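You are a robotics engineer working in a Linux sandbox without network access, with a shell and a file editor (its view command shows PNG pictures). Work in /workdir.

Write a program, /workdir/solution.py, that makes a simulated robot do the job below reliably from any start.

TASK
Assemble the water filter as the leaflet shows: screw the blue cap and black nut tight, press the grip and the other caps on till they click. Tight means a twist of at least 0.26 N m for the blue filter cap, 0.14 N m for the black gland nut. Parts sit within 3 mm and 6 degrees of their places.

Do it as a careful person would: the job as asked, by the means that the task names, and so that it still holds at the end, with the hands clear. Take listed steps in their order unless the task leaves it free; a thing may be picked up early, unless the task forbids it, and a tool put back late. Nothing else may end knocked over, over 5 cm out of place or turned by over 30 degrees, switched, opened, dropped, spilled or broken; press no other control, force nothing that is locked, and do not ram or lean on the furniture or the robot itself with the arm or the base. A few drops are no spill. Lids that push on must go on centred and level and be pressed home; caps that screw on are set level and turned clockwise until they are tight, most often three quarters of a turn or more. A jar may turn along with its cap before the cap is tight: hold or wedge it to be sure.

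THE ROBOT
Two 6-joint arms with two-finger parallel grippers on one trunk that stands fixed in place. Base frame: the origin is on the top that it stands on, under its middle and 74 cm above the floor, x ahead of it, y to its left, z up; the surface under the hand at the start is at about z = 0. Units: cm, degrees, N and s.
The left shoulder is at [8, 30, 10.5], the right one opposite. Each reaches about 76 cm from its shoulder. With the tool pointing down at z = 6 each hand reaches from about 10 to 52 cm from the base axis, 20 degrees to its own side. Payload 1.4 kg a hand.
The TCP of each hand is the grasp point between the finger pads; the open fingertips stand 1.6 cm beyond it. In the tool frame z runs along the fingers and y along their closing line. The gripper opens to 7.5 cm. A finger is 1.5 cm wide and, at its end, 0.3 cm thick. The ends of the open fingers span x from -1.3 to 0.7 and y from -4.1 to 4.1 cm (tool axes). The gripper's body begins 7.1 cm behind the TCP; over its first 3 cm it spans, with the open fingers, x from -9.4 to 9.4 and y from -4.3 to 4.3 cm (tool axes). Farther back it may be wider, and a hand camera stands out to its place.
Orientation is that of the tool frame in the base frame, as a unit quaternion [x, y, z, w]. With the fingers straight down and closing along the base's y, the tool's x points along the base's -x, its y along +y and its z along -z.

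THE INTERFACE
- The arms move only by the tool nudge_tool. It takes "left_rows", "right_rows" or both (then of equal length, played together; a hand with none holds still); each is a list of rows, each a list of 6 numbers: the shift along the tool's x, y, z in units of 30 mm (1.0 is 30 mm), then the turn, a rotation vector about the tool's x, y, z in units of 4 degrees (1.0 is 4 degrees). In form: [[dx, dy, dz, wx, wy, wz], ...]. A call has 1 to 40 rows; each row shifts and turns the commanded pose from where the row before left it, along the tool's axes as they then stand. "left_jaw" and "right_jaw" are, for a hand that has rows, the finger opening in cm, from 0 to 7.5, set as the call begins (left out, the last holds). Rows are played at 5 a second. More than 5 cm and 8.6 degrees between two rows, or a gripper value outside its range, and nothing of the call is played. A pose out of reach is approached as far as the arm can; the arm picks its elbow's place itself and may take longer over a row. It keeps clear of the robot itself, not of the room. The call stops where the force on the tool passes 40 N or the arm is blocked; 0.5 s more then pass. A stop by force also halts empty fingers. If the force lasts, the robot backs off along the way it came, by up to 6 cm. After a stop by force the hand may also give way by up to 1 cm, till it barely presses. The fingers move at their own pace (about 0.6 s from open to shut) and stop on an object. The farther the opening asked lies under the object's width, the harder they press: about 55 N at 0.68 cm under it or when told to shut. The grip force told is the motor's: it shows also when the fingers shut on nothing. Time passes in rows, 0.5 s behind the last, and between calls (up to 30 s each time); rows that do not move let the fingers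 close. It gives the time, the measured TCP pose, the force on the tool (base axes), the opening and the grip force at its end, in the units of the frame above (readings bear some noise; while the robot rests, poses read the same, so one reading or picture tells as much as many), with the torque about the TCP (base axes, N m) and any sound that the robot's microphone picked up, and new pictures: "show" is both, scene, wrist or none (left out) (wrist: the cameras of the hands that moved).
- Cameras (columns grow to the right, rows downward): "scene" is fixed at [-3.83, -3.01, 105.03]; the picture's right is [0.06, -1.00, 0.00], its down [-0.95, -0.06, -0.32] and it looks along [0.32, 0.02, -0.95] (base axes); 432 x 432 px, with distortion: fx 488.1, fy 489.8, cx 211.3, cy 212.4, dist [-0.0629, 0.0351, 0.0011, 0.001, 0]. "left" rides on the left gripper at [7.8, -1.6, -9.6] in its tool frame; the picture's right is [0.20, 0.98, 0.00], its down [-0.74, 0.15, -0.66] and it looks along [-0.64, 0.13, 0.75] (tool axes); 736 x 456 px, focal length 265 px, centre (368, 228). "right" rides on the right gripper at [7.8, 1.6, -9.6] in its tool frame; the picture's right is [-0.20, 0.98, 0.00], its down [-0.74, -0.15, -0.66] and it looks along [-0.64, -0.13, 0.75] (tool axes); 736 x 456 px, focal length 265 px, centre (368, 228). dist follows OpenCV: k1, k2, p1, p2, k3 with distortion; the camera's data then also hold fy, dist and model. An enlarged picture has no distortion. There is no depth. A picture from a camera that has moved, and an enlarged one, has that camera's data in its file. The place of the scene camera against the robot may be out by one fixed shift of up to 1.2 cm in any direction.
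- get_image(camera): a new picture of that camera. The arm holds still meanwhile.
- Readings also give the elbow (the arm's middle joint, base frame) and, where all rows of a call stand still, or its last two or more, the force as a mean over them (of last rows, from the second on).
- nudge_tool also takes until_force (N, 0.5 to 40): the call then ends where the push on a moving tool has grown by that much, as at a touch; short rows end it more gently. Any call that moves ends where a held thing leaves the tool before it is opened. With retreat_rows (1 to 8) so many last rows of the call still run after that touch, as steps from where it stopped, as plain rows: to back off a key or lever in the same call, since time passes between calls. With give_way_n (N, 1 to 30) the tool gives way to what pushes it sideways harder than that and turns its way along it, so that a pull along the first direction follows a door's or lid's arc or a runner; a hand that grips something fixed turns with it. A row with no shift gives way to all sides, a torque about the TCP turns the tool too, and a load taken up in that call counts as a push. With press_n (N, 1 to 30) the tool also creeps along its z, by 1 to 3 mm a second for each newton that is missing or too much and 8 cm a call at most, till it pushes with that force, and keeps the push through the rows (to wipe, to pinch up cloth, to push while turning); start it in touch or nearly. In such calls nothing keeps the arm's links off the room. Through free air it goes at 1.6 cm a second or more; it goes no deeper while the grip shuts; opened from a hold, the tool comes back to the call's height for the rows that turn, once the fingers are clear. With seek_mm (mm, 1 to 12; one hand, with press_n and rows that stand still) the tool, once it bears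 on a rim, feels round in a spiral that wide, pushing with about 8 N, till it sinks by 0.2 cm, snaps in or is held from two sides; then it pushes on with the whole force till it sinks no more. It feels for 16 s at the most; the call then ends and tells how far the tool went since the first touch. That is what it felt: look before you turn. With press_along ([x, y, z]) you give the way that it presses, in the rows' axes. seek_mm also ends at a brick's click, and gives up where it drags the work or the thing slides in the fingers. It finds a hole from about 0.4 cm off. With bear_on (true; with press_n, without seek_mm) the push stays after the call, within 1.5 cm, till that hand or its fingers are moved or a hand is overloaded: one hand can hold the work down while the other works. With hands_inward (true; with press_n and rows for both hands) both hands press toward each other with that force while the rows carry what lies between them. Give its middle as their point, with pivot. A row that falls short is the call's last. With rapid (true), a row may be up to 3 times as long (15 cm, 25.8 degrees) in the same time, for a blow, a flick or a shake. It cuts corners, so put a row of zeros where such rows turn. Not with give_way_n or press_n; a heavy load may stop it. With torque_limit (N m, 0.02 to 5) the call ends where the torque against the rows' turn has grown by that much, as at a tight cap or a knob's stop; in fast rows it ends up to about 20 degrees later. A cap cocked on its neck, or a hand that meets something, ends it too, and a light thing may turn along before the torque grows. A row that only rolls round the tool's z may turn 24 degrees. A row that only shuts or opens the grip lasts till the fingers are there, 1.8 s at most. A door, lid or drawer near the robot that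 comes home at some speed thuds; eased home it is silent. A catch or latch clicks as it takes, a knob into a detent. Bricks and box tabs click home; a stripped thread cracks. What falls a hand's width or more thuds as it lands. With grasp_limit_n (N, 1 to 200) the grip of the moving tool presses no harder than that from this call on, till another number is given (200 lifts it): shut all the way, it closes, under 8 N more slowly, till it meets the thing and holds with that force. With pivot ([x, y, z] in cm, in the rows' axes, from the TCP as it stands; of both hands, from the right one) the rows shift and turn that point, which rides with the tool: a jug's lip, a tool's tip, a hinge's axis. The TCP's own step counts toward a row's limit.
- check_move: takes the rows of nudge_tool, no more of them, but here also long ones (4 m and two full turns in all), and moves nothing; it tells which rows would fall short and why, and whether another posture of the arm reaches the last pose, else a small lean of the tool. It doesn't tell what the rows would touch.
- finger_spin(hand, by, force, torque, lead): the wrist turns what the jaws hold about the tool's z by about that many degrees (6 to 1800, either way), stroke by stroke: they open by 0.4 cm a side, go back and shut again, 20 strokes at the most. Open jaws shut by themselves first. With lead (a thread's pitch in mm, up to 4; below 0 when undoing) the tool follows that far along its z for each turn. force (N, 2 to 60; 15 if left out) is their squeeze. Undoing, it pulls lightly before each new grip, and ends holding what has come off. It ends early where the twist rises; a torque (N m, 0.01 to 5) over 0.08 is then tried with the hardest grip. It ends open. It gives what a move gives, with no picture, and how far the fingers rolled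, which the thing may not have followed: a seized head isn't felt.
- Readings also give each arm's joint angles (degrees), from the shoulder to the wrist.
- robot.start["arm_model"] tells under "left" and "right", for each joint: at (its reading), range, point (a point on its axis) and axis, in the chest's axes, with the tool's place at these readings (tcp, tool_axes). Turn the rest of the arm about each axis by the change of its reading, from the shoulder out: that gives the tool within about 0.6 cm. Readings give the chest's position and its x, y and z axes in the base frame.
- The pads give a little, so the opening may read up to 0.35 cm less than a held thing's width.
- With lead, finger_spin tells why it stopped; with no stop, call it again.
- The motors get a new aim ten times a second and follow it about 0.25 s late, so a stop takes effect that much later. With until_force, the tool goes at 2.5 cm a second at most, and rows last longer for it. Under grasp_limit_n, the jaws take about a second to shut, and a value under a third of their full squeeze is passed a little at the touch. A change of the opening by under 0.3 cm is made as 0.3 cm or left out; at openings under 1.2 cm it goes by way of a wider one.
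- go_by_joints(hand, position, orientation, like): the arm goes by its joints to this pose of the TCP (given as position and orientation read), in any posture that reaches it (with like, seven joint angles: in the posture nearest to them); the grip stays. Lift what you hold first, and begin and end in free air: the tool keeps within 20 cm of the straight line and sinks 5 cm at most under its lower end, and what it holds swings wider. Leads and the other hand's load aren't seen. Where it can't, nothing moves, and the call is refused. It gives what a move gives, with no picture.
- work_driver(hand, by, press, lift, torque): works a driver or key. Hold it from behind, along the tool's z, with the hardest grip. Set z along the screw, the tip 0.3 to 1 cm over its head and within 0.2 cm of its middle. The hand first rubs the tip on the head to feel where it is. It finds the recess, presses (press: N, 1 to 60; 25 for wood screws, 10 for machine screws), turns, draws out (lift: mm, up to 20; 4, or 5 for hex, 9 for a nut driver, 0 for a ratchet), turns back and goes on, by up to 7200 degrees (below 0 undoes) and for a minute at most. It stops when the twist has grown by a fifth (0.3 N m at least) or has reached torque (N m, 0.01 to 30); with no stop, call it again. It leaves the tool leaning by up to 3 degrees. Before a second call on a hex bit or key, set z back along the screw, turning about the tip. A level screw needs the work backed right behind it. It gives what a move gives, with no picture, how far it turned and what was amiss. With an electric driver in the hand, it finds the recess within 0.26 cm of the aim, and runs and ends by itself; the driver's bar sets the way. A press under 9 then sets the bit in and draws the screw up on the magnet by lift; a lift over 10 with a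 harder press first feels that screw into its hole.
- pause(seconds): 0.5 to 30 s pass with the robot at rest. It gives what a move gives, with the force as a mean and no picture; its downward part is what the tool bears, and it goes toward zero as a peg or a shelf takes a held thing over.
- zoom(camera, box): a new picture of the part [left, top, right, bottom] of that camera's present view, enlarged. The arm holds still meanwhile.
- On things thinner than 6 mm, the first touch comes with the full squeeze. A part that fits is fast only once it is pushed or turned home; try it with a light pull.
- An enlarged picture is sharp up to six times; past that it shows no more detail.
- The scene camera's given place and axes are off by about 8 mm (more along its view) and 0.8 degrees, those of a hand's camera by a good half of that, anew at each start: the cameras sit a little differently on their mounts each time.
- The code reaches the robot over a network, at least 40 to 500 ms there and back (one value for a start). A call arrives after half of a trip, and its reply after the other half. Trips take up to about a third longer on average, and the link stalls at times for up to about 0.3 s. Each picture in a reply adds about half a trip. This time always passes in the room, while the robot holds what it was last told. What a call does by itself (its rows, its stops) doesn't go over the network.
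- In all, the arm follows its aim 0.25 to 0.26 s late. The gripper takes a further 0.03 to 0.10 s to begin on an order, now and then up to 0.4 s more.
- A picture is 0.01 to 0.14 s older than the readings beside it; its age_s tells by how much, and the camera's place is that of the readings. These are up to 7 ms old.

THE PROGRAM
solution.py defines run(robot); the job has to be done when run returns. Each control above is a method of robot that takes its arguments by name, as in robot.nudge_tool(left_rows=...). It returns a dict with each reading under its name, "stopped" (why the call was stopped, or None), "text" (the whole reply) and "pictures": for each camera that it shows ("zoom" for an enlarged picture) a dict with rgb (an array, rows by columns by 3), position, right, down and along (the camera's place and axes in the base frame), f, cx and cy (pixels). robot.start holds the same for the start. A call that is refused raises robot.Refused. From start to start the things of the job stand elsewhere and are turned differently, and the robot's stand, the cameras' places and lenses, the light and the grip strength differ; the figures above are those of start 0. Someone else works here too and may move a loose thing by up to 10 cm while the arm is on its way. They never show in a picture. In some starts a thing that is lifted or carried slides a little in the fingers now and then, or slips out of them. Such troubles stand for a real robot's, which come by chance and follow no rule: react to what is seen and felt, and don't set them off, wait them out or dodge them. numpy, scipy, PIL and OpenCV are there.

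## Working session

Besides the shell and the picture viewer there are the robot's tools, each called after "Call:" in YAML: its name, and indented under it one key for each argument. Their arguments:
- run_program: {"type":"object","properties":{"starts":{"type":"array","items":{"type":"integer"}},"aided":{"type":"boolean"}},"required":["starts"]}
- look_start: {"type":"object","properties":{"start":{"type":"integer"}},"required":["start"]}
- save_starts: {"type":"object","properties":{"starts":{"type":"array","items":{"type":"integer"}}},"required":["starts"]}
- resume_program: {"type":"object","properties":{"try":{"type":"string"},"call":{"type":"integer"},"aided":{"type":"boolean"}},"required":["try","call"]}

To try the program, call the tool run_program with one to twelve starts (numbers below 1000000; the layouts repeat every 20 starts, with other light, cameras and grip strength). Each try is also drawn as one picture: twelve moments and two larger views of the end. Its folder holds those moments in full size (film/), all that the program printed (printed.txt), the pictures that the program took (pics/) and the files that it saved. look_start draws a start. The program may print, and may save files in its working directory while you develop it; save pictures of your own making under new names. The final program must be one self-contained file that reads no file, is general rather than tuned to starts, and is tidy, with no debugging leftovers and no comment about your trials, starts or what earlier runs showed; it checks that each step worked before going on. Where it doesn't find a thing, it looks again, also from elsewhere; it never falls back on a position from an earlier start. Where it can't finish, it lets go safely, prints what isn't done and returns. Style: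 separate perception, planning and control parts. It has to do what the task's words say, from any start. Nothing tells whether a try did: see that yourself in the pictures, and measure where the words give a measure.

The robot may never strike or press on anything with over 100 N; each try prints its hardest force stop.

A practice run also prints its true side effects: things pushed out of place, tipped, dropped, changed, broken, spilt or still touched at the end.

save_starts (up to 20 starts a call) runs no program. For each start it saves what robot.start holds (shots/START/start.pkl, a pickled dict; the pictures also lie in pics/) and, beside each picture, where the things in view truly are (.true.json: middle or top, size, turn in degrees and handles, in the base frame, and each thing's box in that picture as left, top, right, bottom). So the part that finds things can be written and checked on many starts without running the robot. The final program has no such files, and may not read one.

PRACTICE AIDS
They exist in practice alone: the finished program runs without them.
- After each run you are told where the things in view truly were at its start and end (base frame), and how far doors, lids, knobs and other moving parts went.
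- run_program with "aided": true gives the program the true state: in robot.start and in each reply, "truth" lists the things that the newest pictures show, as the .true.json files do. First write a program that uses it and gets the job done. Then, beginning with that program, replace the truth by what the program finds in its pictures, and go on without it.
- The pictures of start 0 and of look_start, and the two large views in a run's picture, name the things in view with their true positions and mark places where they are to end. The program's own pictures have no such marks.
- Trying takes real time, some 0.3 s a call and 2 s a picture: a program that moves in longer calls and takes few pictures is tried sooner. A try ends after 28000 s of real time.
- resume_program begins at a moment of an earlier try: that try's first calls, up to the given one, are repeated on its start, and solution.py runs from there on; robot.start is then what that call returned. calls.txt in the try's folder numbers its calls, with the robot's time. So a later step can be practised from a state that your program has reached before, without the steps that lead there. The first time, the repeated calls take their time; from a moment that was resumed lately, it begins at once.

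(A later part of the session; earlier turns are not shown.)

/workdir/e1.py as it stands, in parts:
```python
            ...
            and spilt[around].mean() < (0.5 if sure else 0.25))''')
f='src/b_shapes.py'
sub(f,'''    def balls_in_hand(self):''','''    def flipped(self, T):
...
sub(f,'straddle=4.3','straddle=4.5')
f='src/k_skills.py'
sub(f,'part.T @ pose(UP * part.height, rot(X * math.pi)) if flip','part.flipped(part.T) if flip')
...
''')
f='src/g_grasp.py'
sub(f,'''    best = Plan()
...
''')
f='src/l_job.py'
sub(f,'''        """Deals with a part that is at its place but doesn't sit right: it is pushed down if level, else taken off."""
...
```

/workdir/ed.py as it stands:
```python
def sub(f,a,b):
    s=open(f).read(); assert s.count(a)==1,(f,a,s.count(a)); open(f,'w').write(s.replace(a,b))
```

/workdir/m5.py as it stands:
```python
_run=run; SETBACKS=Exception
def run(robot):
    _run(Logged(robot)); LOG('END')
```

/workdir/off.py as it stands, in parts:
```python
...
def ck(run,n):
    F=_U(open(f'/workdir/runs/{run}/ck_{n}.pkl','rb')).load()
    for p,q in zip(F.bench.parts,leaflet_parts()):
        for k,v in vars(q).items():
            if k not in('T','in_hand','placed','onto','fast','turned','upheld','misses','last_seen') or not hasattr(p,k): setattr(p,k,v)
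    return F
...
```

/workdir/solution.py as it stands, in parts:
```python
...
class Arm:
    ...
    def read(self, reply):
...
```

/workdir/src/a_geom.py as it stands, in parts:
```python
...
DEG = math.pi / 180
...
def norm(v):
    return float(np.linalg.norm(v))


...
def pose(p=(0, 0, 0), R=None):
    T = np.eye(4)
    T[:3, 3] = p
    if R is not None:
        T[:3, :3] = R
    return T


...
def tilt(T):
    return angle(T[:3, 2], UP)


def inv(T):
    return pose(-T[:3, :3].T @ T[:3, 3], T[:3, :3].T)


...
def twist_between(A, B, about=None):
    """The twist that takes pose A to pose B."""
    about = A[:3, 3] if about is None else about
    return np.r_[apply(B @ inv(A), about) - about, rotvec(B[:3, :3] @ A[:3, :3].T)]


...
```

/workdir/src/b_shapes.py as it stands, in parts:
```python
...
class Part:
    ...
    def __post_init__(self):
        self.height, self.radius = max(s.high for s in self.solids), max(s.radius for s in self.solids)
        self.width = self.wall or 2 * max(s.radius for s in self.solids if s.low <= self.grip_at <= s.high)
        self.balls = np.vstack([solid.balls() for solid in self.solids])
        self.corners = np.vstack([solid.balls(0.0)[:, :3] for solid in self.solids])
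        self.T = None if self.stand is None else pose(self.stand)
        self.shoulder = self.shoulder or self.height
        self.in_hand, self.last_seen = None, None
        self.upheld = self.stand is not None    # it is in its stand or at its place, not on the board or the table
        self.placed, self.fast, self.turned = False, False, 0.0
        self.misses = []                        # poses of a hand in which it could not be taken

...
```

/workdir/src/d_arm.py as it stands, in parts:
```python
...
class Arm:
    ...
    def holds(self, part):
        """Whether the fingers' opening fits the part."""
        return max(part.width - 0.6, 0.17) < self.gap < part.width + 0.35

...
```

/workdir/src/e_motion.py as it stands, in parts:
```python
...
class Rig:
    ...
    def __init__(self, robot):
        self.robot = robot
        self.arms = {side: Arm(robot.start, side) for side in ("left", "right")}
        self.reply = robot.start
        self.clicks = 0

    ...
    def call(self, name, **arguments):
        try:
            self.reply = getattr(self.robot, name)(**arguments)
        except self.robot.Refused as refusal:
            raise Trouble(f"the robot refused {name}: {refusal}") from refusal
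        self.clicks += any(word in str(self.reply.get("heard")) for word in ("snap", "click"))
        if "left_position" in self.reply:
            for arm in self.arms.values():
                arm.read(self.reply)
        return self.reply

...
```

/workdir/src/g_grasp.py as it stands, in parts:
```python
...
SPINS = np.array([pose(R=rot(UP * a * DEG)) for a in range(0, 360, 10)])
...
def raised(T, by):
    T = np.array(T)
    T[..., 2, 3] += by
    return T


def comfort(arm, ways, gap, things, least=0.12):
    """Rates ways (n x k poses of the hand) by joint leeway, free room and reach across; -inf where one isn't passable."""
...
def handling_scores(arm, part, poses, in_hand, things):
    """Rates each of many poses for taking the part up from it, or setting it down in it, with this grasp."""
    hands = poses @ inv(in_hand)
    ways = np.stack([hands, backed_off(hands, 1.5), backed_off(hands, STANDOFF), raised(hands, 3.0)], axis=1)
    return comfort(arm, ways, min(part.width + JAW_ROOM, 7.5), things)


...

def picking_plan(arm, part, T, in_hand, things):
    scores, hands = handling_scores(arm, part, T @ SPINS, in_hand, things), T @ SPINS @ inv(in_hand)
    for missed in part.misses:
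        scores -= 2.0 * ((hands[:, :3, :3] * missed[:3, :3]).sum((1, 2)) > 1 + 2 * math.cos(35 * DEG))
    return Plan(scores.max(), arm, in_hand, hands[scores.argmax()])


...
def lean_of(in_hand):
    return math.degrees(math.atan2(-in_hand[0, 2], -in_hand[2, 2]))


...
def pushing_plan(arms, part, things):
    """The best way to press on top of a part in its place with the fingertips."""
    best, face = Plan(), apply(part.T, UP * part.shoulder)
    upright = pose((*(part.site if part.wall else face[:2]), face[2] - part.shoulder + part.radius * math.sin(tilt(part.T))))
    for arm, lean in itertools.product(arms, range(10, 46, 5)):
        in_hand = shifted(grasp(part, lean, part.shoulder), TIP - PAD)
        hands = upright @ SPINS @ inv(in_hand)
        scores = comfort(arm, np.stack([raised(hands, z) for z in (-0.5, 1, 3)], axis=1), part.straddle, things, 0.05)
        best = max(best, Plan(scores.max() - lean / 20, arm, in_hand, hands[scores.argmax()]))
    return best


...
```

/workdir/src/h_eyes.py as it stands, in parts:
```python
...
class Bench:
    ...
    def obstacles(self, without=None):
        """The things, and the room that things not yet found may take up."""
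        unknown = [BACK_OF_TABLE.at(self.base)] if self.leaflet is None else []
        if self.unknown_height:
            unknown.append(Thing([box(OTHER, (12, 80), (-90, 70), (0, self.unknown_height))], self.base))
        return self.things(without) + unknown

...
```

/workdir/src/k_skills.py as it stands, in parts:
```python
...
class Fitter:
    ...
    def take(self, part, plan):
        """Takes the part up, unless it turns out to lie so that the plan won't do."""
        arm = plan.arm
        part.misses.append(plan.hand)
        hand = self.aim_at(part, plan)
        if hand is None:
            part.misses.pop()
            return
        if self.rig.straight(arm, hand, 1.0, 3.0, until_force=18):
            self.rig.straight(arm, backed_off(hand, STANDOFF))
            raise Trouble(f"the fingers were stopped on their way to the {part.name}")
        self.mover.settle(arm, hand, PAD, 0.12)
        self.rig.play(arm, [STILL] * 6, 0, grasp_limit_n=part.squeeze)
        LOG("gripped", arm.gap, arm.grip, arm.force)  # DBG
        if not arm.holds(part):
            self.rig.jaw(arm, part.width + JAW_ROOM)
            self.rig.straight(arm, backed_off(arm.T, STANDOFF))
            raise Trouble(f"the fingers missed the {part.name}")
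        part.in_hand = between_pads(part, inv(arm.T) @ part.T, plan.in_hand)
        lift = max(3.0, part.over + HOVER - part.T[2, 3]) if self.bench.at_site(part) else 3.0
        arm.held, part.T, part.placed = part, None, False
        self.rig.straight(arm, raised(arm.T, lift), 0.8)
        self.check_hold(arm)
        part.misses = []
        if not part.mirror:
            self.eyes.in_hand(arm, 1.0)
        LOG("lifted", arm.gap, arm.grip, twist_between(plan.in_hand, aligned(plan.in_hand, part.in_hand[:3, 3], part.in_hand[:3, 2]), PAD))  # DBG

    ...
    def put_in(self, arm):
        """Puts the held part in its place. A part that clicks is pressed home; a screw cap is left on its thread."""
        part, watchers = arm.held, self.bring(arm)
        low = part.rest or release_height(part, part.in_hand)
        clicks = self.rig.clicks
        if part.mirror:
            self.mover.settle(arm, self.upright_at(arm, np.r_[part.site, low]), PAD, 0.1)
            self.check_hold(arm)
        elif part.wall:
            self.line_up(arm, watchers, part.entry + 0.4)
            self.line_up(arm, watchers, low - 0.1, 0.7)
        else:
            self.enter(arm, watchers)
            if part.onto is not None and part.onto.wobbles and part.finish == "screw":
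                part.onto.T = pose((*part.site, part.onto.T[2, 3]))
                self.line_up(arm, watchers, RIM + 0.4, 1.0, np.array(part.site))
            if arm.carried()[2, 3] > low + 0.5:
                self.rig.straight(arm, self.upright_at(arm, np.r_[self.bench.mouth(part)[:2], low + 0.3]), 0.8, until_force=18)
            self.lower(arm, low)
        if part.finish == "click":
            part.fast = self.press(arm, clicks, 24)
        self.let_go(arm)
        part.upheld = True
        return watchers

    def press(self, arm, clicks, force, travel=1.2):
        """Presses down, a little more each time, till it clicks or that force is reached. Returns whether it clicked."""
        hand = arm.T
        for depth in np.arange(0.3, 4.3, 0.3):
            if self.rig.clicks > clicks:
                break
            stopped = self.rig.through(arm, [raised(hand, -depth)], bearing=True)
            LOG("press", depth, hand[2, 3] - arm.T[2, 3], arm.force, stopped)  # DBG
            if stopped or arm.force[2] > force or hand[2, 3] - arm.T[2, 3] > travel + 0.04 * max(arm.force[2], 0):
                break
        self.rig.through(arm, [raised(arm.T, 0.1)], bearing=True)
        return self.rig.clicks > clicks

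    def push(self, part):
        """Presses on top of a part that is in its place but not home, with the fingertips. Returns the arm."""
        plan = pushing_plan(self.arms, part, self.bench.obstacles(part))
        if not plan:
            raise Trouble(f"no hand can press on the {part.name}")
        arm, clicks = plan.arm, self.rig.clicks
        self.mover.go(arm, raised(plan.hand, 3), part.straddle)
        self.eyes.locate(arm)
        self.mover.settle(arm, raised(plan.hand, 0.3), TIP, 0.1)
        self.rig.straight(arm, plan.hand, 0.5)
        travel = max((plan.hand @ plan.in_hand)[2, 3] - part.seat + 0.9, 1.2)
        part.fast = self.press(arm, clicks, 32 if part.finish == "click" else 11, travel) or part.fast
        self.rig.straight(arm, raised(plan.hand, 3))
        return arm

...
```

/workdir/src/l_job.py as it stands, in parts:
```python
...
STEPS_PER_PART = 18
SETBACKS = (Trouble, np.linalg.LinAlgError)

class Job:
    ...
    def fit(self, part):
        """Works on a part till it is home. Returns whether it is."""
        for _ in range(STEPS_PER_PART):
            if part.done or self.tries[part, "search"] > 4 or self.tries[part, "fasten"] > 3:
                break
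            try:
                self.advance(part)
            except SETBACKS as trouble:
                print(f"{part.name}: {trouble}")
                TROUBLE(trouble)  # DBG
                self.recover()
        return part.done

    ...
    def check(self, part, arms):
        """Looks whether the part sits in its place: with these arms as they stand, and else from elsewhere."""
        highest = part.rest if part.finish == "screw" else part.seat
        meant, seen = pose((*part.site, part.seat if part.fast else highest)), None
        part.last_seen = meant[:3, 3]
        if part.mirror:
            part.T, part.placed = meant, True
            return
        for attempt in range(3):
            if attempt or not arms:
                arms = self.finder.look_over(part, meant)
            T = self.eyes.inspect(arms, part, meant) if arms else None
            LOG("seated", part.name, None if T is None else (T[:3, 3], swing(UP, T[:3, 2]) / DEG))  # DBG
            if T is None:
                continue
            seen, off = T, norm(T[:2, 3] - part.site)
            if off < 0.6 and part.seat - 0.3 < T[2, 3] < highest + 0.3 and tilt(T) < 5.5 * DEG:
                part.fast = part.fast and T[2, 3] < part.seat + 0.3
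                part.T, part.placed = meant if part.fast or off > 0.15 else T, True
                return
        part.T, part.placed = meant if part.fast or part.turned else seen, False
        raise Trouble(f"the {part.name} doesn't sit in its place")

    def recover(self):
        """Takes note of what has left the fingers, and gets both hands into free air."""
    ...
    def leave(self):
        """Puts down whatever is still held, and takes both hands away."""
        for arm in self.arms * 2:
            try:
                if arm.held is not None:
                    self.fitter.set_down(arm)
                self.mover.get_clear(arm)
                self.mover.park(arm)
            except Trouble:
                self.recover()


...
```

```bash
cd /workdir && python - <<'EOF'
from ed import sub
sub('src/e_motion.py','self.clicks = 0','self.clicked = False')
sub('src/e_motion.py','self.clicks += any(','self.clicked |= any(')
f='src/k_skills.py'
sub(f,'''        clicks = self.rig.clicks
        if part.mirror:''','''        if part.mirror:''')
sub(f,'self.press(arm, clicks, 24)','self.press(arm, 24)')
sub(f,'''    def press(self, arm, clicks, force, travel=1.2):
        """Presses down, a little more each time, till it clicks or that force is reached. Returns whether it clicked."""
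        hand = arm.T
        for depth in np.arange(0.3, 4.3, 0.3):
            if self.rig.clicks > clicks:
                break
''','''    def press(self, arm, force, travel=1.2):
        """Presses down, a little more each time, up to that force and while the wrist holds. Returns whether it clicked."""
        hand = arm.T
        for depth in np.arange(0.3, 4.3, 0.3):
            if self.rig.clicked or norm(twist_between(hand, arm.T)[3:]) > 3.5 * DEG:
                break
''')
sub(f,'return self.rig.clicks > clicks','return self.rig.clicked')
sub(f,'''        arm, clicks = plan.arm, self.rig.clicks
''','''        arm = plan.arm
        part.misses.append(plan.hand)
''')
sub(f,'''self.press(arm, clicks, 32 if part.finish == "click" else 11, travel) or part.fast''','''self.press(arm, 32 if part.finish == "click" else 11, travel)''')
f='src/l_job.py'
sub(f,'''        for _ in range(STEPS_PER_PART):''','''        self.rig.clicked = False
        for _ in range(STEPS_PER_PART):''')
sub(f,'tilt(T) < 5.5 * DEG:','tilt(T) < (8 if part.wobbles else 5.5) * DEG:')
f='src/g_grasp.py'
sub(f,'''def picking_plan(arm, part, T, in_hand, things):
    scores, hands = handling_scores(arm, part, T @ SPINS, in_hand, things), T @ SPINS @ inv(in_hand)
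    for missed in part.misses:
        scores -= 2.0 * ((hands[:, :3, :3] * missed[:3, :3]).sum((1, 2)) > 1 + 2 * math.cos(35 * DEG))
''','''def tried_in_vain(part, hands):
    """A cost for each pose of the hand that is turned like one that has failed on the part."""
    return sum(2.0 * ((hands[:, :3, :3] * missed[:3, :3]).sum((1, 2)) > 1 + 2 * math.cos(35 * DEG)) for missed in part.misses)


def picking_plan(arm, part, T, in_hand, things):
    hands = T @ SPINS @ inv(in_hand)
    scores = handling_scores(arm, part, T @ SPINS, in_hand, things) - tried_in_vain(part, hands)
''')
sub(f,'''        scores = comfort(arm, np.stack([raised(hands, z) for z in (-0.5, 1, 3)], axis=1), part.straddle, things, 0.05)
''','''        ways = np.stack([raised(hands, z) for z in (0, 1, 3)], axis=1)
        scores = comfort(arm, ways, part.straddle, things, 0.05) - tried_in_vain(part, hands)
''')
sub('src/b_shapes.py','# poses of a hand in which it could not be taken','# poses of a hand in which it could not be taken or pressed home')
EOF
for s in 302 304 306 308 309 310 311 312 313 314 318 319; do echo $s $(grep "\] stroke " runs/024_start$s/dbg.txt | awk '$7>0.1{print $6"/"$7}' | tr '\n' ' ') '|' $(grep "\] strokes" runs/024_start$s/dbg.txt | awk '{print $5,$6,$7}'| tr '\n' ' '); done; grep -h "heard" runs/024_*/dbg.txt | grep -v snap | head; grep -h " ! " runs/024_*/dbg.txt | grep -v "heard\|torque grew" | cut -c1-220 | head -20
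export OMP_NUM_THREADS=1 OPENBLAS_NUM_THREADS=1; python build.py m5.py; cat > t27.py <<'EOF'
from off import *
import glob
for run in sorted(glob.glob('runs/024_*')):
    cks=sorted(int(c.split('_')[-1][:-4]) for c in glob.glob(run+'/ck_*.pkl')); F=ck(run[5:],cks[-1]); o=[]
    for p in F.bench.parts: p.T=None; p.placed=False
    for p in F.bench.parts:
        p.T=pose((*p.site,p.seat-.15*(p.finish=='click'))); p.placed=True; p.misses=[]
        if p.finish!='screw' and not p.mirror:
            r=[]
            for k in range(2):
                pl=pushing_plan(F.arms,p,F.bench.obstacles(p))
                r.append(f'{pl.arm.side[0]}{lean_of(pl.in_hand):.0f}' if pl else 'NONE')
                if pl: p.misses.append(pl.hand)
            o.append(p.name[:4]+':'+','.join(r))
    print(run[-3:],*o)
EOF
python t27.py
```

```text
302 1088.87/0.65 1079.66/0.63 | right 10.0 190.0 right 10.0 190.0
304 1084.04/0.68 1094.62/0.48 | right 20.0 150.0 right 15.0 150.0
306 1087.2/0.61 | right 5.0 190.0
308 1088.41/0.63 1079.96/0.48 | right 10.0 160.0 right 10.0 190.0
309 1085.1/0.61 1094.53/0.53 | right 15.0 140.0 left 20.0 150.0
310 1088.45/0.66 1079.3/0.54 | right 10.0 190.0 right 10.0 190.0
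311 1086.66/0.59 1078.64/0.47 | right 20.0 140.0 right 20.0 140.0
312 1086.77/0.59 1077.53/0.53 | right 20.0 160.0 right 25.0 150.0
313 1103.42/0.74 1095.97/0.73 | right 25.0 140.0 left 25.0 150.0
314 1086.65/0.62 1077.75/0.28 1081.38/0.7 | right 10.0 170.0 right 10.0 180.0
318 1087.33/0.63 1079.06/0.36 | right 10.0 160.0 right 10.0 180.0
319 1087.41/0.62 1093.53/0.49 | right 25.0 140.0 left 20.0 130.0
[171 290s 17m]   ! nudge_tool {'stopped': 'stopped in row 2 (right hand): the force on the tool changed by as much as was asked; the commanded pose now l', 'stopped in row 2 (right hand)': "the force on the tool changed 
302 cart:r10,r15 carb:r15,r15 gask:r10,r10 oran:r20,r25 stra:r10,r10 yell:r10,r10 pist:r20,r25 red :r20,r25
304 cart:r15,r20 carb:r20,r20 gask:r15,r15 oran:r25,r25 stra:r10,r10 yell:r10,r15 pist:r25,r25 red :r25,r30
306 cart:r15,r15 carb:r15,r20 gask:r10,r15 oran:r20,r25 stra:r10,r10 yell:r10,r10 pist:r20,r25 red :r25,r25
308 cart:r15,r15 carb:r15,r20 gask:r10,r15 oran:r25,r30 stra:r10,r10 yell:r10,r10 pist:r20,r25 red :r25,r25
309 cart:r15,r20 carb:r20,r20 gask:r15,r15 oran:r25,r25 stra:l10,l10 yell:l10,l10 pist:l25,r30 red :l30,r30
310 cart:r10,r10 carb:r15,r15 gask:r10,r10 oran:r20,r25 stra:r10,r10 yell:r10,r10 pist:r20,r20 red :r20,r25
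311 cart:r15,r20 carb:r20,r20 gask:r15,r20 oran:r25,r25 stra:l15,l15 yell:l15,l15 pist:r25,r30 red :r25,r35
312 cart:r15,r15 carb:r15,r20 gask:r15,r15 oran:r25,r25 stra:l10,l10 yell:l10,l10 pist:l25,r30 red :l30,r30
313 cart:r20,r20 carb:r20,r20 gask:r15,r20 oran:r25,r30 stra:l10,l10 yell:l10,l10 pist:l25,r30 red :l30,r30
314 cart:r15,r15 carb:r15,r20 gask:r10,r15 oran:r20,r30 stra:l10,r10 yell:l10,r10 pist:r20,r25 red :r25,r25
318 cart:r15,r15 carb:r15,r20 gask:r10,r15 oran:r20,r25 stra:r10,r10 yell:r10,r10 pist:r20,r25 red :r25,r25
319 cart:r20,r20 carb:r20,r25 gask:r15,r20 oran:r25,r30 stra:l10,l10 yell:l10,l10 pist:l25,r30 red :l30,r30
```

```bash
cd /workdir && grep -h "\]    turn" runs/024_*/dbg.txt | grep False | awk '{print $6}' | sort -g | awk '{a[NR]=$1} END{print NR, a[1], a[int(NR*.05)], a[int(NR*.5)], a[int(NR*.95)], a[NR]}'; grep -B1 -A8 "\]    turn.*True" runs/024_start318/dbg.txt | cut -c1-130 | tail -24; grep -B12 -A6 "\[171 290s" runs/024_*/dbg.txt | grep -v "square\|locate" | cut -c1-190 | head -40
```

```text
142 -0.02 0.02 0.07 0.12 0.15
[208 356s 21m]   ! nudge_tool {'stopped': 'stopped in row 24 (right hand): the torque grew by the amount asked; the commanded pose
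[208 356s 21m]    turn 129.79 -0.14 [-1.5 -1.4 -0.7] True
[209 357s 21m]    tighten 132.29 130.29 0.09 [ 0.3 -1.1  4. ] None
[210 358s 21m]    tighten 134.79 131.67 0.37 [3.6 1.1 7. ] None
[211 359s 22m]    tighten 136.39 132.61 0.47 [-3.4 -2.6  2.5] None
[212 360s 22m]    tighten 137.99 133.91 0.51 [-1.2 -2.4  3.4] None
[213 361s 22m]    tighten 139.59 135.08 0.58 [-2.1 -2.6  1.2] None
[214 362s 22m]    tighten 141.19 136.37 0.63 [-3.1 -4.3  0.9] None
[215 363s 22m] stroke 135.67 1087.33 0.63 5.77 [ 0.02 -5.52 10.  ]
[218 365s 22m]     square right [0.01 0.11 0.03] [-0.1   0.12  0.03] sup 0.8 332 sc 1.11
--
[480 808s 48m]   ! nudge_tool {'stopped': 'stopped in row 32 (right hand): the torque grew by the amount asked; the commanded pose
[480 808s 48m]    turn 177.46 -0.01 [-0.1 -0.1  0.1] True
[481 809s 48m]    tighten 179.96 178.48 0.27 [2.7 1.1 5.4] None
[482 810s 48m]    tighten 181.56 179.82 0.24 [2.7 1.5 7.1] None
[483 811s 48m]    tighten 183.16 181.37 0.24 [1.9 1.4 5.9] None
[484 812s 48m]    tighten 184.76 183.16 0.31 [-2.9 -3.   2.1] None
[485 813s 48m]    tighten 186.36 184.66 0.36 [-2.4 -3.2  1.6] None
[486 814s 48m] stroke 184.39 1079.06 0.36 3.77 [-0.02  1.82  9.96]
[489 816s 48m]     square right [-0.04  0.05  0.01] [-0.09 -0.14  0.04] sup 0.82 477 sc 1.19
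[489 816s 48m]     inspect black nut [-0.01 -0.02  0.01] [0.21 0.59 0.  ] sup 0.84 144 sc 0.96
runs/024_start308/dbg.txt-[162 274s 15m] line_up [ 0.21  0.12 -0.16] [ 1.51 -2.96  0.  ]
runs/024_start308/dbg.txt-[163 278s 16m] settle [-0.14 -0.07  0.04] [-0.39  0.69 -0.43] [-2.9 -0.6 -2. ]
runs/024_start308/dbg.txt-[164 279s 16m] settle [ 0.05  0.07 -0.08] [ 0.16 -0.35 -0.41] [-1.7 -2.3 -3.1]
runs/024_start308/dbg.txt-[166 279s 16m]     compare blue cap [-0.02  0.    0.03] [ 0.14 -0.04 -0.  ] sup 0.66 365 sc 0.92
runs/024_start308/dbg.txt-[166 279s 16m] line_up [-0.09 -0.05  0.12] [ 0.07  0.3  -0.  ]
runs/024_start308/dbg.txt-[167 284s 16m] lower 11.6 short 0.14 None [1.4 1.2 7.5]
runs/024_start308/dbg.txt-[169 284s 16m]     compare blue cap [-0.   -0.03  0.06] [-0.45  1.78  0.  ] sup 0.74 469 sc 0.92
runs/024_start308/dbg.txt-[169 284s 16m] entered (array([-0.24, -0.12,  0.23]), array([-0.47,  2.21,  0.  ]))
runs/024_start308/dbg.txt:[171 290s 17m]   ! nudge_tool {'stopped': 'stopped in row 2 (right hand): the force on the tool changed by as much as was asked; the commanded pose now l', 'stopped
runs/024_start308/dbg.txt:[171 290s 17m] lower 10.63 short 0.12 stopped in row 2 (right hand): the force on the tool changed by as much as was asked; the commanded pose now lies on the row's
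runs/024_start308/dbg.txt-[176 293s 17m]     inspect blue cap [-0.02 -0.01  0.11] [-0.02  0.14 -0.  ] sup 0.68 563 sc 0.92
runs/024_start308/dbg.txt-[176 293s 17m] seated blue cap (array([-0.04, -5.61, 10.74]), array([-0.02,  0.14,  0.  ]))
runs/024_start308/dbg.txt-[176 293s 17m] SAVE fasten
runs/024_start308/dbg.txt-[176 293s 17m] strokes right 10.0 160.0
```

```bash
cd /workdir && for s in 313 309; do awk '/SAVE gasket/,/SAVE blue/' runs/024_start$s/dbg.txt | grep "line_up\|seated\|TROUBLE\|PLAN\|gripped\|lifted" | cut -c1-130; done; for s in 302 304 308 309 310 311 312 313 314 318 319; do echo $s $(awk '/SAVE gasket/,/SAVE blue/' runs/024_start$s/dbg.txt | grep "PLAN\|seated" | head -2 | cut -d']' -f2- | tr '\n' ' '); done
```

```text
[97 163s 9m] PLAN gasket right 15.0 2.43
[104 182s 9m] gripped 0.42 51.2 [-2.2 -0.9  0.1]
[106 184s 10m] lifted 0.42 52.1 [-0.13  0.03 -0.08  0.    0.   -0.  ]
[114 198s 11m] line_up [-0.    0.18 -0.04] [-0.02  0.19  0.  ]
[118 204s 11m] line_up [-0.19  0.   -0.03] [ 0.04  0.24 -0.  ]
[121 208s 11m] line_up [-0.1  -0.03 -0.  ] [ 0.04 -0.12  0.  ]
[125 213s 11m] line_up [-0.02  0.01  0.03] [ 0.12 -0.04  0.  ]
[129 219s 12m] seated gasket (array([ 0.11, -5.66, 11.62]), array([-9.76, -8.96,  0.  ]))
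[132 226s 12m] seated gasket (array([ 0.12, -5.66, 11.62]), array([-10.21, -10.05,   0.  ]))
[135 234s 12m] seated gasket (array([ 0.06, -5.71, 11.52]), array([ -9.84, -10.18,   0.  ]))
[135 234s 12m] TROUBLE the gasket doesn't sit in its place
[138 242s 13m] seated gasket (array([ 0.09, -5.66, 11.58]), array([-10.17, -10.4 ,   0.  ]))
[141 249s 13m] seated gasket (array([ 0.13, -5.67, 11.6 ]), array([ -9.  , -10.25,   0.  ]))
[145 261s 14m] seated gasket (array([ 0.07, -5.64, 11.6 ]), array([-9.25, -9.16,  0.  ]))
[145 261s 14m] TROUBLE the gasket doesn't sit in its place
[161 283s 14m] seated gasket (array([ 0.05, -5.67, 11.08]), array([ 0.32,  1.12, -0.  ]))
[100 124s 7m] PLAN gasket right 15.0 2.65
[106 135s 8m] gripped 0.42 60.5 [0.6 0.3 3.8]
[108 136s 8m] lifted 0.41 59.9 [-0.05 -0.07 -0.04 -0.07  0.11  0.02]
[116 147s 9m] line_up [-0.06  0.03 -0.12] [-0.54  0.9   0.  ]
[119 149s 9m] line_up [-0.03  0.08 -0.  ] [-0.05  0.31  0.  ]
[123 153s 9m] seated gasket (array([ 0.04, -5.56, 11.72]), array([-13.39,  -8.15,   0.  ]))
[127 160s 9m] seated gasket (array([ 0.08, -5.67, 11.67]), array([-13.33,  -8.46,   0.  ]))
[131 168s 10m] seated gasket (array([ 0.14, -5.59, 11.59]), array([-13.47,  -8.35,   0.  ]))
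[131 168s 10m] TROUBLE the gasket doesn't sit in its place
[134 173s 10m] seated gasket (array([-0.07, -5.63, 11.32]), array([-6.57, -7.71,  0.  ]))
[137 179s 10m] seated gasket (array([ 0.01, -5.57, 11.72]), array([-13.93,  -8.51,   0.  ]))
[140 183s 10m] seated gasket (array([-0.01, -5.59, 11.68]), array([-13.4 ,  -9.18,   0.  ]))
[140 183s 10m] TROUBLE the gasket doesn't sit in its place
[155 199s 11m] seated gasket (array([-0.04, -5.64, 11.05]), array([-1.02,  1.73,  0.  ]))
302 PLAN gasket right 10.0 2.77 seated gasket (array([ 0.06, -5.74, 11.02]), array([ 0.62, 0.79, -0. ]))
304 PLAN gasket right 15.0 2.62 seated gasket (array([ 0.02, -5.56, 11.02]), array([ 0.77, 0.07, -0. ]))
308 PLAN gasket right 15.0 2.7 seated gasket (array([ 0.09, -5.56, 11.04]), array([ 0.13, 0.65, -0. ]))
309 PLAN gasket right 15.0 2.65 seated gasket (array([ 0.04, -5.56, 11.72]), array([-13.39, -8.15, 0. ]))
310 PLAN gasket right 10.0 2.87 seated gasket (array([ 0.08, -5.58, 11.03]), array([ 0.53, 0.43, -0. ]))
311 PLAN gasket right 15.0 2.55 seated gasket (array([ 0.06, -5.53, 11.54]), array([10.62, -6.01, 0. ]))
312 PLAN gasket right 15.0 2.71 seated gasket (array([ 0.06, -5.61, 11.04]), array([ 0.24, 0.14, -0. ]))
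313 PLAN gasket right 15.0 2.43 seated gasket (array([ 0.11, -5.66, 11.62]), array([-9.76, -8.96, 0. ]))
314 PLAN gasket right 15.0 2.71 seated gasket (array([-0.08, -5.62, 11.03]), array([ 0.49, 0.41, -0. ]))
318 PLAN gasket right 15.0 2.73 seated gasket (array([-0.07, -5.51, 11.04]), array([ 0.49, 0.4 , -0. ]))
319 PLAN gasket right 20.0 2.45 seated gasket (array([ 0.04, -5.68, 11.71]), array([-15.07, -5.07, 0. ]))
```

```bash
cd /workdir && cat build.py && cat src/a_geom.py
```

```text
import sys,re,glob
# usage: build.py main_file   (dev build)  |  build.py final
def cat(fs,drop): return '\n\n'.join(''.join(l for l in open(f) if not l.rstrip().endswith(drop)).strip('\n')+'\n' for f in fs)
fs=sorted(glob.glob('src/?_*.py'))
if sys.argv[1]=='final': s=cat(fs,('# DEV','# DBG'))
else: s='import os\nos.environ["OMP_NUM_THREADS"]=os.environ["OPENBLAS_NUM_THREADS"]="1"\n'+cat(fs,('# DEV',))+'\n\n'+open('devhook.py').read()+'\n\n'+cat([sys.argv[1]],('# DEV',))
open('solution.py','w').write(s);compile(s,'solution.py','exec')
import collections
import contextlib
import itertools
import math
from dataclasses import dataclass

import cv2
import numpy as np
from scipy.linalg import block_diag
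from scipy.sparse.csgraph import dijkstra
from scipy.spatial import ConvexHull
from scipy.spatial.transform import Rotation

# =====================================================================================================================
# GEOMETRY (cm and radians; a pose is a 4 x 4 matrix)
# =====================================================================================================================

X, Y, UP = np.eye(3)
DEG = math.pi / 180


def unit(v):
    v = np.asarray(v, float)
    return v / np.maximum(np.linalg.norm(v, axis=-1, keepdims=True), 1e-12)


def norm(v):
    return float(np.linalg.norm(v))


def angle(a, b):
    return math.acos(float(np.clip(unit(a) @ unit(b), -1, 1)))


def rot(v):
    return cv2.Rodrigues(np.asarray(v, float))[0]


def rotvec(R):
    return Rotation.from_matrix(R).as_rotvec()


def swing(a, b):
    """The shortest turn that takes direction a to direction b, as a rotation vector."""
    axis = np.cross(a, b)
    if norm(axis) < 1e-9:
        axis = np.cross(a, X if abs(unit(a)[0]) < 0.9 else Y)
    return unit(axis) * angle(a, b)


def pose(p=(0, 0, 0), R=None):
    T = np.eye(4)
    T[:3, 3] = p
    if R is not None:
        T[:3, :3] = R
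    return T


def axis_pose(p, axis):
    return pose(p, rot(swing(UP, axis)))


def aligned(T, foot, axis=UP):
    """The pose of a round part nearest to T that has this foot and axis."""
    return pose(foot, rot(swing(T[:3, 2], axis)) @ T[:3, :3])


def tilt(T):
    return angle(T[:3, 2], UP)


def inv(T):
    return pose(-T[:3, :3].T @ T[:3, 3], T[:3, :3].T)


def apply(T, points):
    return np.asarray(points, float) @ T[:3, :3].T + T[:3, 3]


def shifted(T, by):
    return pose(T[:3, 3] + by, T[:3, :3])


def twisted(T, twist, about):
    """T shifted by twist[:3] and turned by twist[3:] about a point."""
    R = rot(twist[3:])
    return pose(R @ (T[:3, 3] - about) + about + twist[:3], R @ T[:3, :3])


def twist_between(A, B, about=None):
    """The twist that takes pose A to pose B."""
    about = A[:3, 3] if about is None else about
    return np.r_[apply(B @ inv(A), about) - about, rotvec(B[:3, :3] @ A[:3, :3].T)]


def spread(shift, turn):
    """A covariance of a twist, from standard deviations in cm and degrees."""
    return np.diag(np.r_[np.broadcast_to(shift, 3), np.broadcast_to(turn, 3) * DEG] ** 2)


def frame_change(R):
    return np.kron(np.eye(2), R)


MESH, OTHER, GREEN, WOOD, GREY, DARK, BLUE, RED, ORANGE, YELLOW, CREAM = range(-1, 10)


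class Lathe:
    """A solid of revolution about an upright axis, given by its profile [(radius, height), ...].

    A point of the profile at which it doesn't bend is a seam."""

    def __init__(self, colour, profile, at=(0, 0)):
        self.profile = np.array(profile, float)
        self.colours = np.broadcast_to(colour, len(profile) - 1)
        self.at = np.r_[at, 0.0]
        self.radius = self.profile[:, 0].max()
        self.low, self.high = self.profile[:, 1].min(), self.profile[:, 1].max()
        self.centre = self.at + UP * (self.low + self.high) / 2
        self.bound = math.hypot(self.radius, (self.high - self.low) / 2)

    def hit(self, eye, rays):
        """How far each ray goes till it meets the solid, and the colour there."""
        ex, ey, ez = eye - self.at
        dx, dy, dz = rays.T
        (r0, z0), (r1, z1) = self.profile[:-1].T[:, :, None], self.profile[1:].T[:, :, None]
        flat = np.abs(z1 - z0) < 1e-6
        slope = (r1 - r0) / np.where(flat, 1, z1 - z0)
        ra, rb = r0 + slope * (ez - z0), slope * dz
        a, b, c = dx * dx + dy * dy - rb * rb, ex * dx + ey * dy - ra * rb, ex * ex + ey * ey - ra * ra
        with np.errstate(divide="ignore", invalid="ignore"):
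            root = np.sqrt(b * b - a * c)
            both = np.stack([(-b - root) / a, (-b + root) / a])
            side = np.where((both > 0) & ((ez + both * dz - z0) * (ez + both * dz - z1) <= 0), both, np.inf).min(0)
            s = (z0 - ez) / dz
            r = np.hypot(ex + s * dx, ey + s * dy)
            far = np.where(flat, np.where((s > 0) & ((r - r0) * (r - r1) <= 0), s, np.inf), side)
        return far.min(0), self.colours[far.argmin(0)]

    def edges(self, eye, step):
        """Points and tangents of the circles and side lines, and whether each shows only as an outline."""
        out = []
        e = eye - self.at
        bearing, reach = math.atan2(e[1], e[0]), math.hypot(e[0], e[1])
        along = unit(np.diff(self.profile, axis=0))
        for k, (r, z) in enumerate(self.profile):
            if r > 0 and not (k and k == len(along) and np.allclose(self.profile[0], (r, z))):
                n = int(np.clip(2 * math.pi * r / step, 12, 90))
                a = (np.arange(n) + 0.5) * 2 * math.pi / n + bearing
                smooth = 0 < k < len(along) and 0.8 < along[k - 1] @ along[k] < 0.9999 and self.colours[k - 1] == self.colours[k]
                out.append((np.c_[r * np.cos(a), r * np.sin(a), np.full(n, z)], np.c_[-np.sin(a), np.cos(a), 0 * a],
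                            np.full(n, smooth)))
        for (r0, z0), (r1, z1) in zip(self.profile[:-1], self.profile[1:]):
            apex = r0 + (r1 - r0) * (e[2] - z0) / (z1 - z0) if z1 > z0 + 1e-6 else math.inf
            if abs(apex) < reach:
                n = int(np.clip(math.hypot(r1 - r0, z1 - z0) / step, 1, 40))
                s = (np.arange(n)[:, None] + 0.5) / n
                for sign in (1, -1):
                    a = bearing + sign * math.acos(apex / reach)
                    p0, p1 = (np.array([r * math.cos(a), r * math.sin(a), z]) for r, z in ((r0, z0), (r1, z1)))
                    out.append((p0 + s * (p1 - p0), np.tile(unit(p1 - p0), (n, 1)), np.zeros(n, bool)))
        points, tangents, smooth = (np.concatenate(c) for c in zip(*out))
        return points + self.at, tangents, smooth

    def balls(self, size=0.5):
        """Balls (x, y, z, radius) that line the cylinder that holds the solid."""
        r = self.radius - 0.7 * size
        a = np.linspace(0, 2 * math.pi, max(1, round(4 * r) + 4 * (r > 0.2)), endpoint=False)
        levels = np.linspace(self.low + 0.7 * size, self.high - 0.7 * size, 2 + int((self.high - self.low) / 2.5))
        return np.array([(r * math.cos(b), r * math.sin(b), z, size) for z in levels for b in a])

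    def gap(self, points):
        """Distance to the cylinder that holds the solid (below 0 inside)."""
        q = points - self.centre
        d = np.stack([np.hypot(q[..., 0], q[..., 1]) - self.radius, np.abs(q[..., 2]) - (self.high - self.low) / 2])
        return np.linalg.norm(np.maximum(d, 0), axis=0) + np.minimum(d.max(0), 0)


class Hull:
    """A convex solid, given by its corners."""

    def __init__(self, colour, corners, top=None):
        self.corners = np.array(corners, float)
        self.centre = self.corners.mean(0)
        self.bound = np.linalg.norm(self.corners - self.centre, axis=1).max()
        hull = ConvexHull(self.corners)
        self.planes = np.unique(hull.equations.round(6), axis=0)
        self.colours = np.where(self.planes[:, 2] > 0.99, colour if top is None else top, colour)
        self.lines = []
        for i, (face, neighbours) in enumerate(zip(hull.simplices, hull.neighbors)):
            for k, j in enumerate(neighbours):
                bend = hull.equations[i, :3] @ hull.equations[j, :3]
                if j > i and bend < 0.9999:
                    self.lines.append((*self.corners[np.delete(face, k)], bend > 0.8))

    def hit(self, eye, rays):
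        height = (self.planes[:, :3] @ eye + self.planes[:, 3])[:, None]
        rate = self.planes[:, :3] @ rays.T
        with np.errstate(divide="ignore", invalid="ignore"):
            s = -height / rate
        enter, leave = np.where(rate < 0, s, -np.inf), np.where(rate >= 0, s, np.inf).min(0)
        far = enter.max(0)
        return np.where((far < leave) & (far > 0), far, np.inf), self.colours[enter.argmax(0)]

    def edges(self, eye, step):
        out = []
        for p0, p1, smooth in self.lines:
            n = int(np.clip(norm(p1 - p0) / (1.5 * step), 1, 70))
            out.append((p0 + (np.arange(n)[:, None] + 0.5) / n * (p1 - p0), np.tile(unit(p1 - p0), (n, 1)),
                        np.full(n, smooth)))
        return tuple(np.concatenate(c) for c in zip(*out))

    def gap(self, points):
        return (points @ self.planes[:, :3].T + self.planes[:, 3]).max(-1)


def box(colour, xs, ys, zs, top=None):
    return Hull(colour, [(x, y, z) for x in xs for y in ys for z in zs], top)


class Thing:
    """Solids that move together."""

    def __init__(self, solids, T=None):
        self.solids = solids
        self.T = np.eye(4) if T is None else T

    def at(self, T):
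        return Thing(self.solids, T)

    def gap(self, points):
        local = apply(inv(self.T), points)
        return np.min([solid.gap(local) for solid in self.solids], axis=0)


def cast(things, eye, rays):
    """For each ray: how far it goes, the colour that it meets, and the index of the thing."""
    far, colour, which = np.full(len(rays), np.inf), np.zeros(len(rays), int), np.full(len(rays), -1)
    for k, thing in enumerate(things):
        e, d = apply(inv(thing.T), eye), rays @ thing.T[:3, :3]
        for solid in thing.solids:
            to = solid.centre - e
            near = np.flatnonzero(to @ to - np.maximum(d @ to, 0) ** 2 < solid.bound ** 2 + 1e-6)
            if len(near):
                s, c = solid.hit(e, d[near])
                first = s < far[near]
                far[near[first]], colour[near[first]], which[near[first]] = s[first], c[first], k
    return far, colour, which
```

```bash
cd /workdir && cat src/d_arm.py
```

```text
from src.c_vision import *  # DEV
from src.b_shapes import *  # DEV
# =====================================================================================================================
# KINEMATICS, and what the pictures teach about the arm's errors
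# =====================================================================================================================

JOINTS = [0, 1, 3, 4, 5, 6]


def read_pose(reply, side):
    return pose(reply[side + "_position"], Rotation.from_quat(reply[side + "_orientation"]).as_matrix())


def camera_pose(picture):
    axes = np.c_[picture["right"], picture["down"], picture["along"]]
    return pose(picture["position"], Rotation.from_matrix(axes).as_matrix())


class Chain:
    """The arm as its motors read it, in the base frame. Every method takes many postures at once."""

    def __init__(self, start, side):
        model = start["arm_model"][side]
        chest = pose(start["chest position"], np.array(start["chest axes"]).T)
        self.home, self.limits = (np.radians(np.array(model[key])[JOINTS]) for key in ("at", "range"))
        self.points = apply(chest, np.array(model["point"])[JOINTS])
        self.axes = unit(np.array(model["axis"])[JOINTS] @ chest[:3, :3].T)
        self.tool = chest @ pose(model["tcp"], Rotation.from_matrix(np.array(model["tool_axes"]).T).as_matrix())
        self.cross = np.cross(np.eye(3), self.axes[:, None])
        (self.straight_tool,), (axes,), (points,) = self.forward(np.zeros((1, 6)))
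        self.straight_points, self.wrist_sign = [*points[:4], np.r_[points[5, 0], points[4, 1:]]], np.sign(axes[4, 0])

    def forward(self, q):
        """The tool's pose, and each joint's axis and a point on it."""
        R, p = np.tile(np.eye(3), (len(q), 1, 1)), np.zeros((len(q), 3))
        axes, points = np.empty((2, len(q), 6, 3))
        for k, K in enumerate(self.cross):
            axes[:, k], points[:, k] = R @ self.axes[k], R @ self.points[k] + p
            turn = (q[:, k] - self.home[k])[:, None, None]
            R = R @ (np.eye(3) + np.sin(turn) * K + (1 - np.cos(turn)) * K @ K)
            p = points[:, k] - R @ self.points[k]
        T = np.tile(np.eye(4), (len(q), 1, 1))
        T[:, :3, :3], T[:, :3, 3] = R, p
        return T @ self.tool, axes, points

    def solve(self, goals):
        """The postures that reach the goals, joint limits aside, and how far the elbow is from its dead points."""
        motion = goals @ inv(self.straight_tool)
        base, shoulder, elbow, hinge, wrist = self.straight_points
        place = motion[:, :3, :3] @ wrist + motion[:, :3, 3] - base
        yaw, sign = np.arctan2(place[:, 1], place[:, 0]), self.wrist_sign
        R = Rotation.from_rotvec(-yaw[:, None] * UP).as_matrix() @ motion[:, :3, :3]
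        pitch, bend = np.arctan2(sign * R[:, 0, 1], sign * R[:, 2, 1]), np.arccos(np.clip(R[:, 1, 1], -1, 1))
        roll = np.arctan2(sign * R[:, 1, 0], -sign * R[:, 1, 2])
        upper, fore, last, rise = (complex(v[2], v[0]) for v in (elbow - shoulder, hinge - elbow, wrist - hinge, shoulder - base))
        span = place[:, 2] + 1j * np.hypot(place[:, 0], place[:, 1]) - rise - last * np.exp(1j * pitch)
        cosine = (np.abs(span) ** 2 - abs(upper) ** 2 - abs(fore) ** 2) / (2 * abs(upper * fore))
        fold = np.arccos(np.clip(cosine, -1, 1)) - np.angle(fore / upper)
        lift = np.angle(span / (upper + fore * np.exp(1j * fold)))
        q = np.c_[yaw * np.sign(self.axes[0, 2]), lift, fold, pitch - lift - fold, bend, roll]
        T, axes, points = self.forward(q)
        turn = np.cross(T[:, :3, :3], goals[:, :3, :3], axis=1).sum(2) / 2
        J = np.concatenate([np.cross(axes, T[:, None, :3, 3] - points), 25 * axes], axis=2)
        miss = np.c_[goals[:, :3, 3] - T[:, :3, 3], 25 * turn]
        q += np.linalg.solve(J @ J.swapaxes(1, 2) + 0.5 * np.eye(6), J @ miss[..., None])[..., 0]
        return (q + math.pi) % (2 * math.pi) - math.pi, (np.arccos(np.minimum(np.abs(cosine), 1)) - 12 * DEG) / 3

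    def leeway(self, q):
        return np.minimum(q - self.limits[:, 0], self.limits[:, 1] - q).min(-1)


class Arm:
    """One arm: its readings, and a Kalman filter over the errors between them and the hand's true pose.

    The errors are joint offsets, sag of four joints under the arm's weight, a twist of the base, a fixed twist of the
    tool, and a twist of the tool that holds only near the present posture."""

    OFFSET, SAG, BASE, TOOL, LOCAL = slice(0, 6), slice(6, 10), slice(10, 16), slice(16, 22), slice(22, 28)
    LOCAL_SPREAD = np.r_[[0.09] * 3, [0.2 * DEG] * 3]

    def __init__(self, start, side):
        self.side, self.chain = side, Chain(start, side)
        self.work = np.eye(4)
        self.errors = np.zeros(28)
        self.errors[self.SAG] = np.array([0.06, 0.12, 0.22, 0.35]) * DEG
        self.errors[14] = -0.8 * DEG
        self.doubt = np.diag(np.r_[np.array([0.8, 0.7, 1.0, 1.8, 2.0, 3.6, 0.04, 0.06, 0.08, 0.25]) * DEG, [0.7] * 3,
                                   [0.5 * DEG] * 3, [0.25] * 3, [0.4 * DEG] * 3, self.LOCAL_SPREAD] ** 2)
        self.first_doubt = self.doubt.copy()
        self.told_mount = inv(read_pose(start, side)) @ camera_pose(start["pictures"][side])
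        self.mount_count = 1
        self.mount = self.told_mount
        self.gains = np.ones(3)
        self.held, self.located = None, False
        self.q = self.chain.home
        self.read(start)
        self.aim = self.reading

    def read(self, reply):
        self.gap, self.force = reply[self.side + "_finger_gap"], np.array(reply[self.side + "_force"])
        self.grip, self.torque = reply[self.side + "_finger_force"], np.array(reply[self.side + "_torque"])
        self.note(read_pose(reply, self.side))
        if self.side in reply["pictures"]:
            self.mount_count += 1
            seen = inv(self.reading) @ camera_pose(reply["pictures"][self.side])
            step = twist_between(self.told_mount, seen) / self.mount_count
            self.told_mount = twisted(self.told_mount, step, self.told_mount[:3, 3])

    def note(self, reading):
        q = self.chain.solve(reading[None])[0][0]
        keep = np.ones(28)
        keep[self.LOCAL] = math.exp(-norm((q - self.q) * [1, 1, 1, 1, 0.7, 0.5]) / 0.9 - 0.01)
        self.errors *= keep
        self.doubt *= np.outer(keep, keep)
        self.doubt[self.LOCAL, self.LOCAL] += np.diag((1 - keep[self.LOCAL] ** 2) * self.LOCAL_SPREAD ** 2)
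        self.reading, self.q = reading, q
        self.T = self.true_poses(q[None])[0]

    def bend(self, q, errors):
        T, axes, points = self.chain.forward(q)
        masses = np.stack([(points[:, 1] + points[:, 2]) / 2, (points[:, 2] + points[:, 3]) / 2,
                           0.4 * T[:, :3, 3] + 0.6 * points[:, 4]], axis=1)
        weights = np.array([[1.2, 1, 1.2], [0, 1, 1.2], [0, 0, 1.2], [0, 0, 1.2]]) * 0.098
        torque = np.einsum("njmi,nji,jm->nj", np.cross(UP, masses[:, None] - points[:, 1:5, None]), axes[:, 1:5], weights)
        return errors[self.OFFSET] + np.pad(torque * errors[self.SAG], ((0, 0), (1, 1)))

    def ends(self, errors):
        return (self.work @ twisted(np.eye(4), errors[self.BASE], self.chain.points[0]),
                twisted(np.eye(4), errors[self.TOOL] + errors[self.LOCAL], np.zeros(3)))

    def true_poses(self, q, errors=None):
        errors = self.errors if errors is None else errors
        base, tool = self.ends(errors)
        return base @ self.chain.forward(q + self.bend(q, errors))[0] @ tool

    def postures(self, goals):
        """The readings at which the hand truly has these poses, and how far each is from a joint limit."""
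        base, tool = self.ends(self.errors)
        bent, reach = self.chain.solve(inv(base) @ np.asarray(goals) @ inv(tool))
        q = bent - self.bend(bent - self.errors[self.OFFSET], self.errors)
        return q, np.minimum(reach, self.chain.leeway(q))

    def set_work(self, base, shift, turn):
        """Takes a new guess of the base's pose in the work frame, and how far (cm, degrees) it may be off."""
        self.work = base
        self.doubt[self.BASE, self.BASE] += spread((shift, shift, 0), (0, 0, turn))
        self.note(self.reading)

    def sensitivity(self):
        return np.array([twist_between(self.T, self.true_poses(self.q[None], self.errors + 1e-4 * e)[0]) * 1e4
                         for e in np.eye(28)]).T

    def pose_doubt(self):
        H = self.sensitivity()
        return H @ self.doubt @ H.T

    def learn(self, seen, prior, posterior):
        """Takes in a pose of the hand that was fitted to a picture, starting from the present pose with that prior."""
        information = np.linalg.inv(posterior) - np.linalg.inv(prior) + 1e-6 * np.eye(6)
        noise = np.linalg.inv(information) + spread(0.02, 0.05)
        pull = np.linalg.solve(information, np.linalg.solve(prior, twist_between(self.T, seen)))
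        before = self.errors.copy()
        for _ in range(3):
            H = self.sensitivity()
            gain = self.doubt @ H.T @ np.linalg.inv(H @ self.doubt @ H.T + noise)
            self.errors = before + gain @ (twist_between(self.T, seen) + pull + H @ (self.errors - before))
            self.T = self.true_poses(self.q[None])[0]
        self.doubt = self.doubt - gain @ H @ self.doubt
        self.doubt = (self.doubt + self.doubt.T) / 2

    def holds(self, part):
        """Whether the fingers' opening fits the part."""
        return max(part.width - 0.6, 0.17) < self.gap < part.width + 0.35

    def carried(self):
        return self.T @ self.held.in_hand

    def twist_on(self, centre):
        """The torque (N m) with which something resists a clockwise turn about an upright axis."""
        return float((self.torque + np.cross(self.T[:3, 3] - centre, self.force) / 100)[2])

    def hand(self):
        return Thing(hand_solids(self.gap) + [PALM], self.T)

    def balls(self, q, gap=None, load=True):
        """Balls (n x m x 4) that cover the forearm, the hand and what it holds, at each of n postures."""
        local = hand_balls(self.side, self.gap if gap is None else gap)
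        if load and self.held is not None:
            local = np.vstack([local, self.held.balls_in_hand()])
        base, tool = self.ends(self.errors)
        T, _, points = self.chain.forward(q + self.bend(q, self.errors))
        T, points = base @ T @ tool, apply(base, points)
        hand = np.einsum("nij,mj->nmi", T[:, :3, :3], local[:, :3]) + T[:, None, :3, 3]
        links = [points[:, a] + s * (points[:, a + 1] - points[:, a]) for a in (1, 2) for s in (0, 0.2, 0.4, 0.6, 0.8)]
        centres = np.concatenate([np.stack(links + [points[:, 3], points[:, 4]], axis=1), hand], axis=1)
        radii = np.r_[[4.5] * 12, local[:, 3]]
        return np.concatenate([centres, np.broadcast_to(radii[:, None], (len(q), len(radii), 1))], axis=2)
```

```bash
cd /workdir && grep -c BUG runs/024_*/dbg.txt | tr '\n' ' '; python - <<'EOF'
from ed import sub
s=open('src/a_geom.py').read()
open('src/a_geom.py','w').write('''"""Assembles the water filter in the leaflet's order, with two arms and their hand cameras.

Perception fits shapes of the board, the pump body and the parts to the edges in the hands' pictures, and learns from
the same fits how far each arm is from where its motors read it. Planning picks grasps, places to look from and free
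paths. Control takes each part, lines it up with its place under both cameras, and presses or screws it home. The job
checks each part before it goes on to the next.
"""
'''+s)
sub('src/l_job.py','SETBACKS = (Trouble, np.linalg.LinAlgError)','SETBACKS = (Trouble, ArithmeticError, ValueError)   # a step that failed, or a fit that broke down')
sub('src/l_job.py','''            except Trouble:
                self.recover()''','''            except SETBACKS:
                self.recover()''')
sub('build.py','''s='import os\\nos.environ["OMP_NUM_THREADS"]=os.environ["OPENBLAS_NUM_THREADS"]="1"\\n'+cat''','s=cat')
EOF
python build.py final && python chk.py solution.py | grep -v " top$"; wc solution.py; awk 'length>132' solution.py | wc -l; python build.py m5.py && rm -rf bak/src_025 && cp -r src bak/src_025; du -sh runs; df -h . | tail -1; pkill -f "top -b"
```

```text
runs/024_start302/dbg.txt:0 runs/024_start304/dbg.txt:0 runs/024_start306/dbg.txt:0 runs/024_start308/dbg.txt:0 runs/024_start309/dbg.txt:0 runs/024_start310/dbg.txt:0 runs/024_start311/dbg.txt:0 runs/024_start312/dbg.txt:0 runs/024_start313/dbg.txt:0 runs/024_start314/dbg.txt:0 runs/024_start318/dbg.txt:0 runs/024_start319/dbg.txt:0 unused axis_pose
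unused run
  2400  14963 121150 solution.py
1
4.8G	runs
/dev/vda        252G  6.4G   75G   8% /
```

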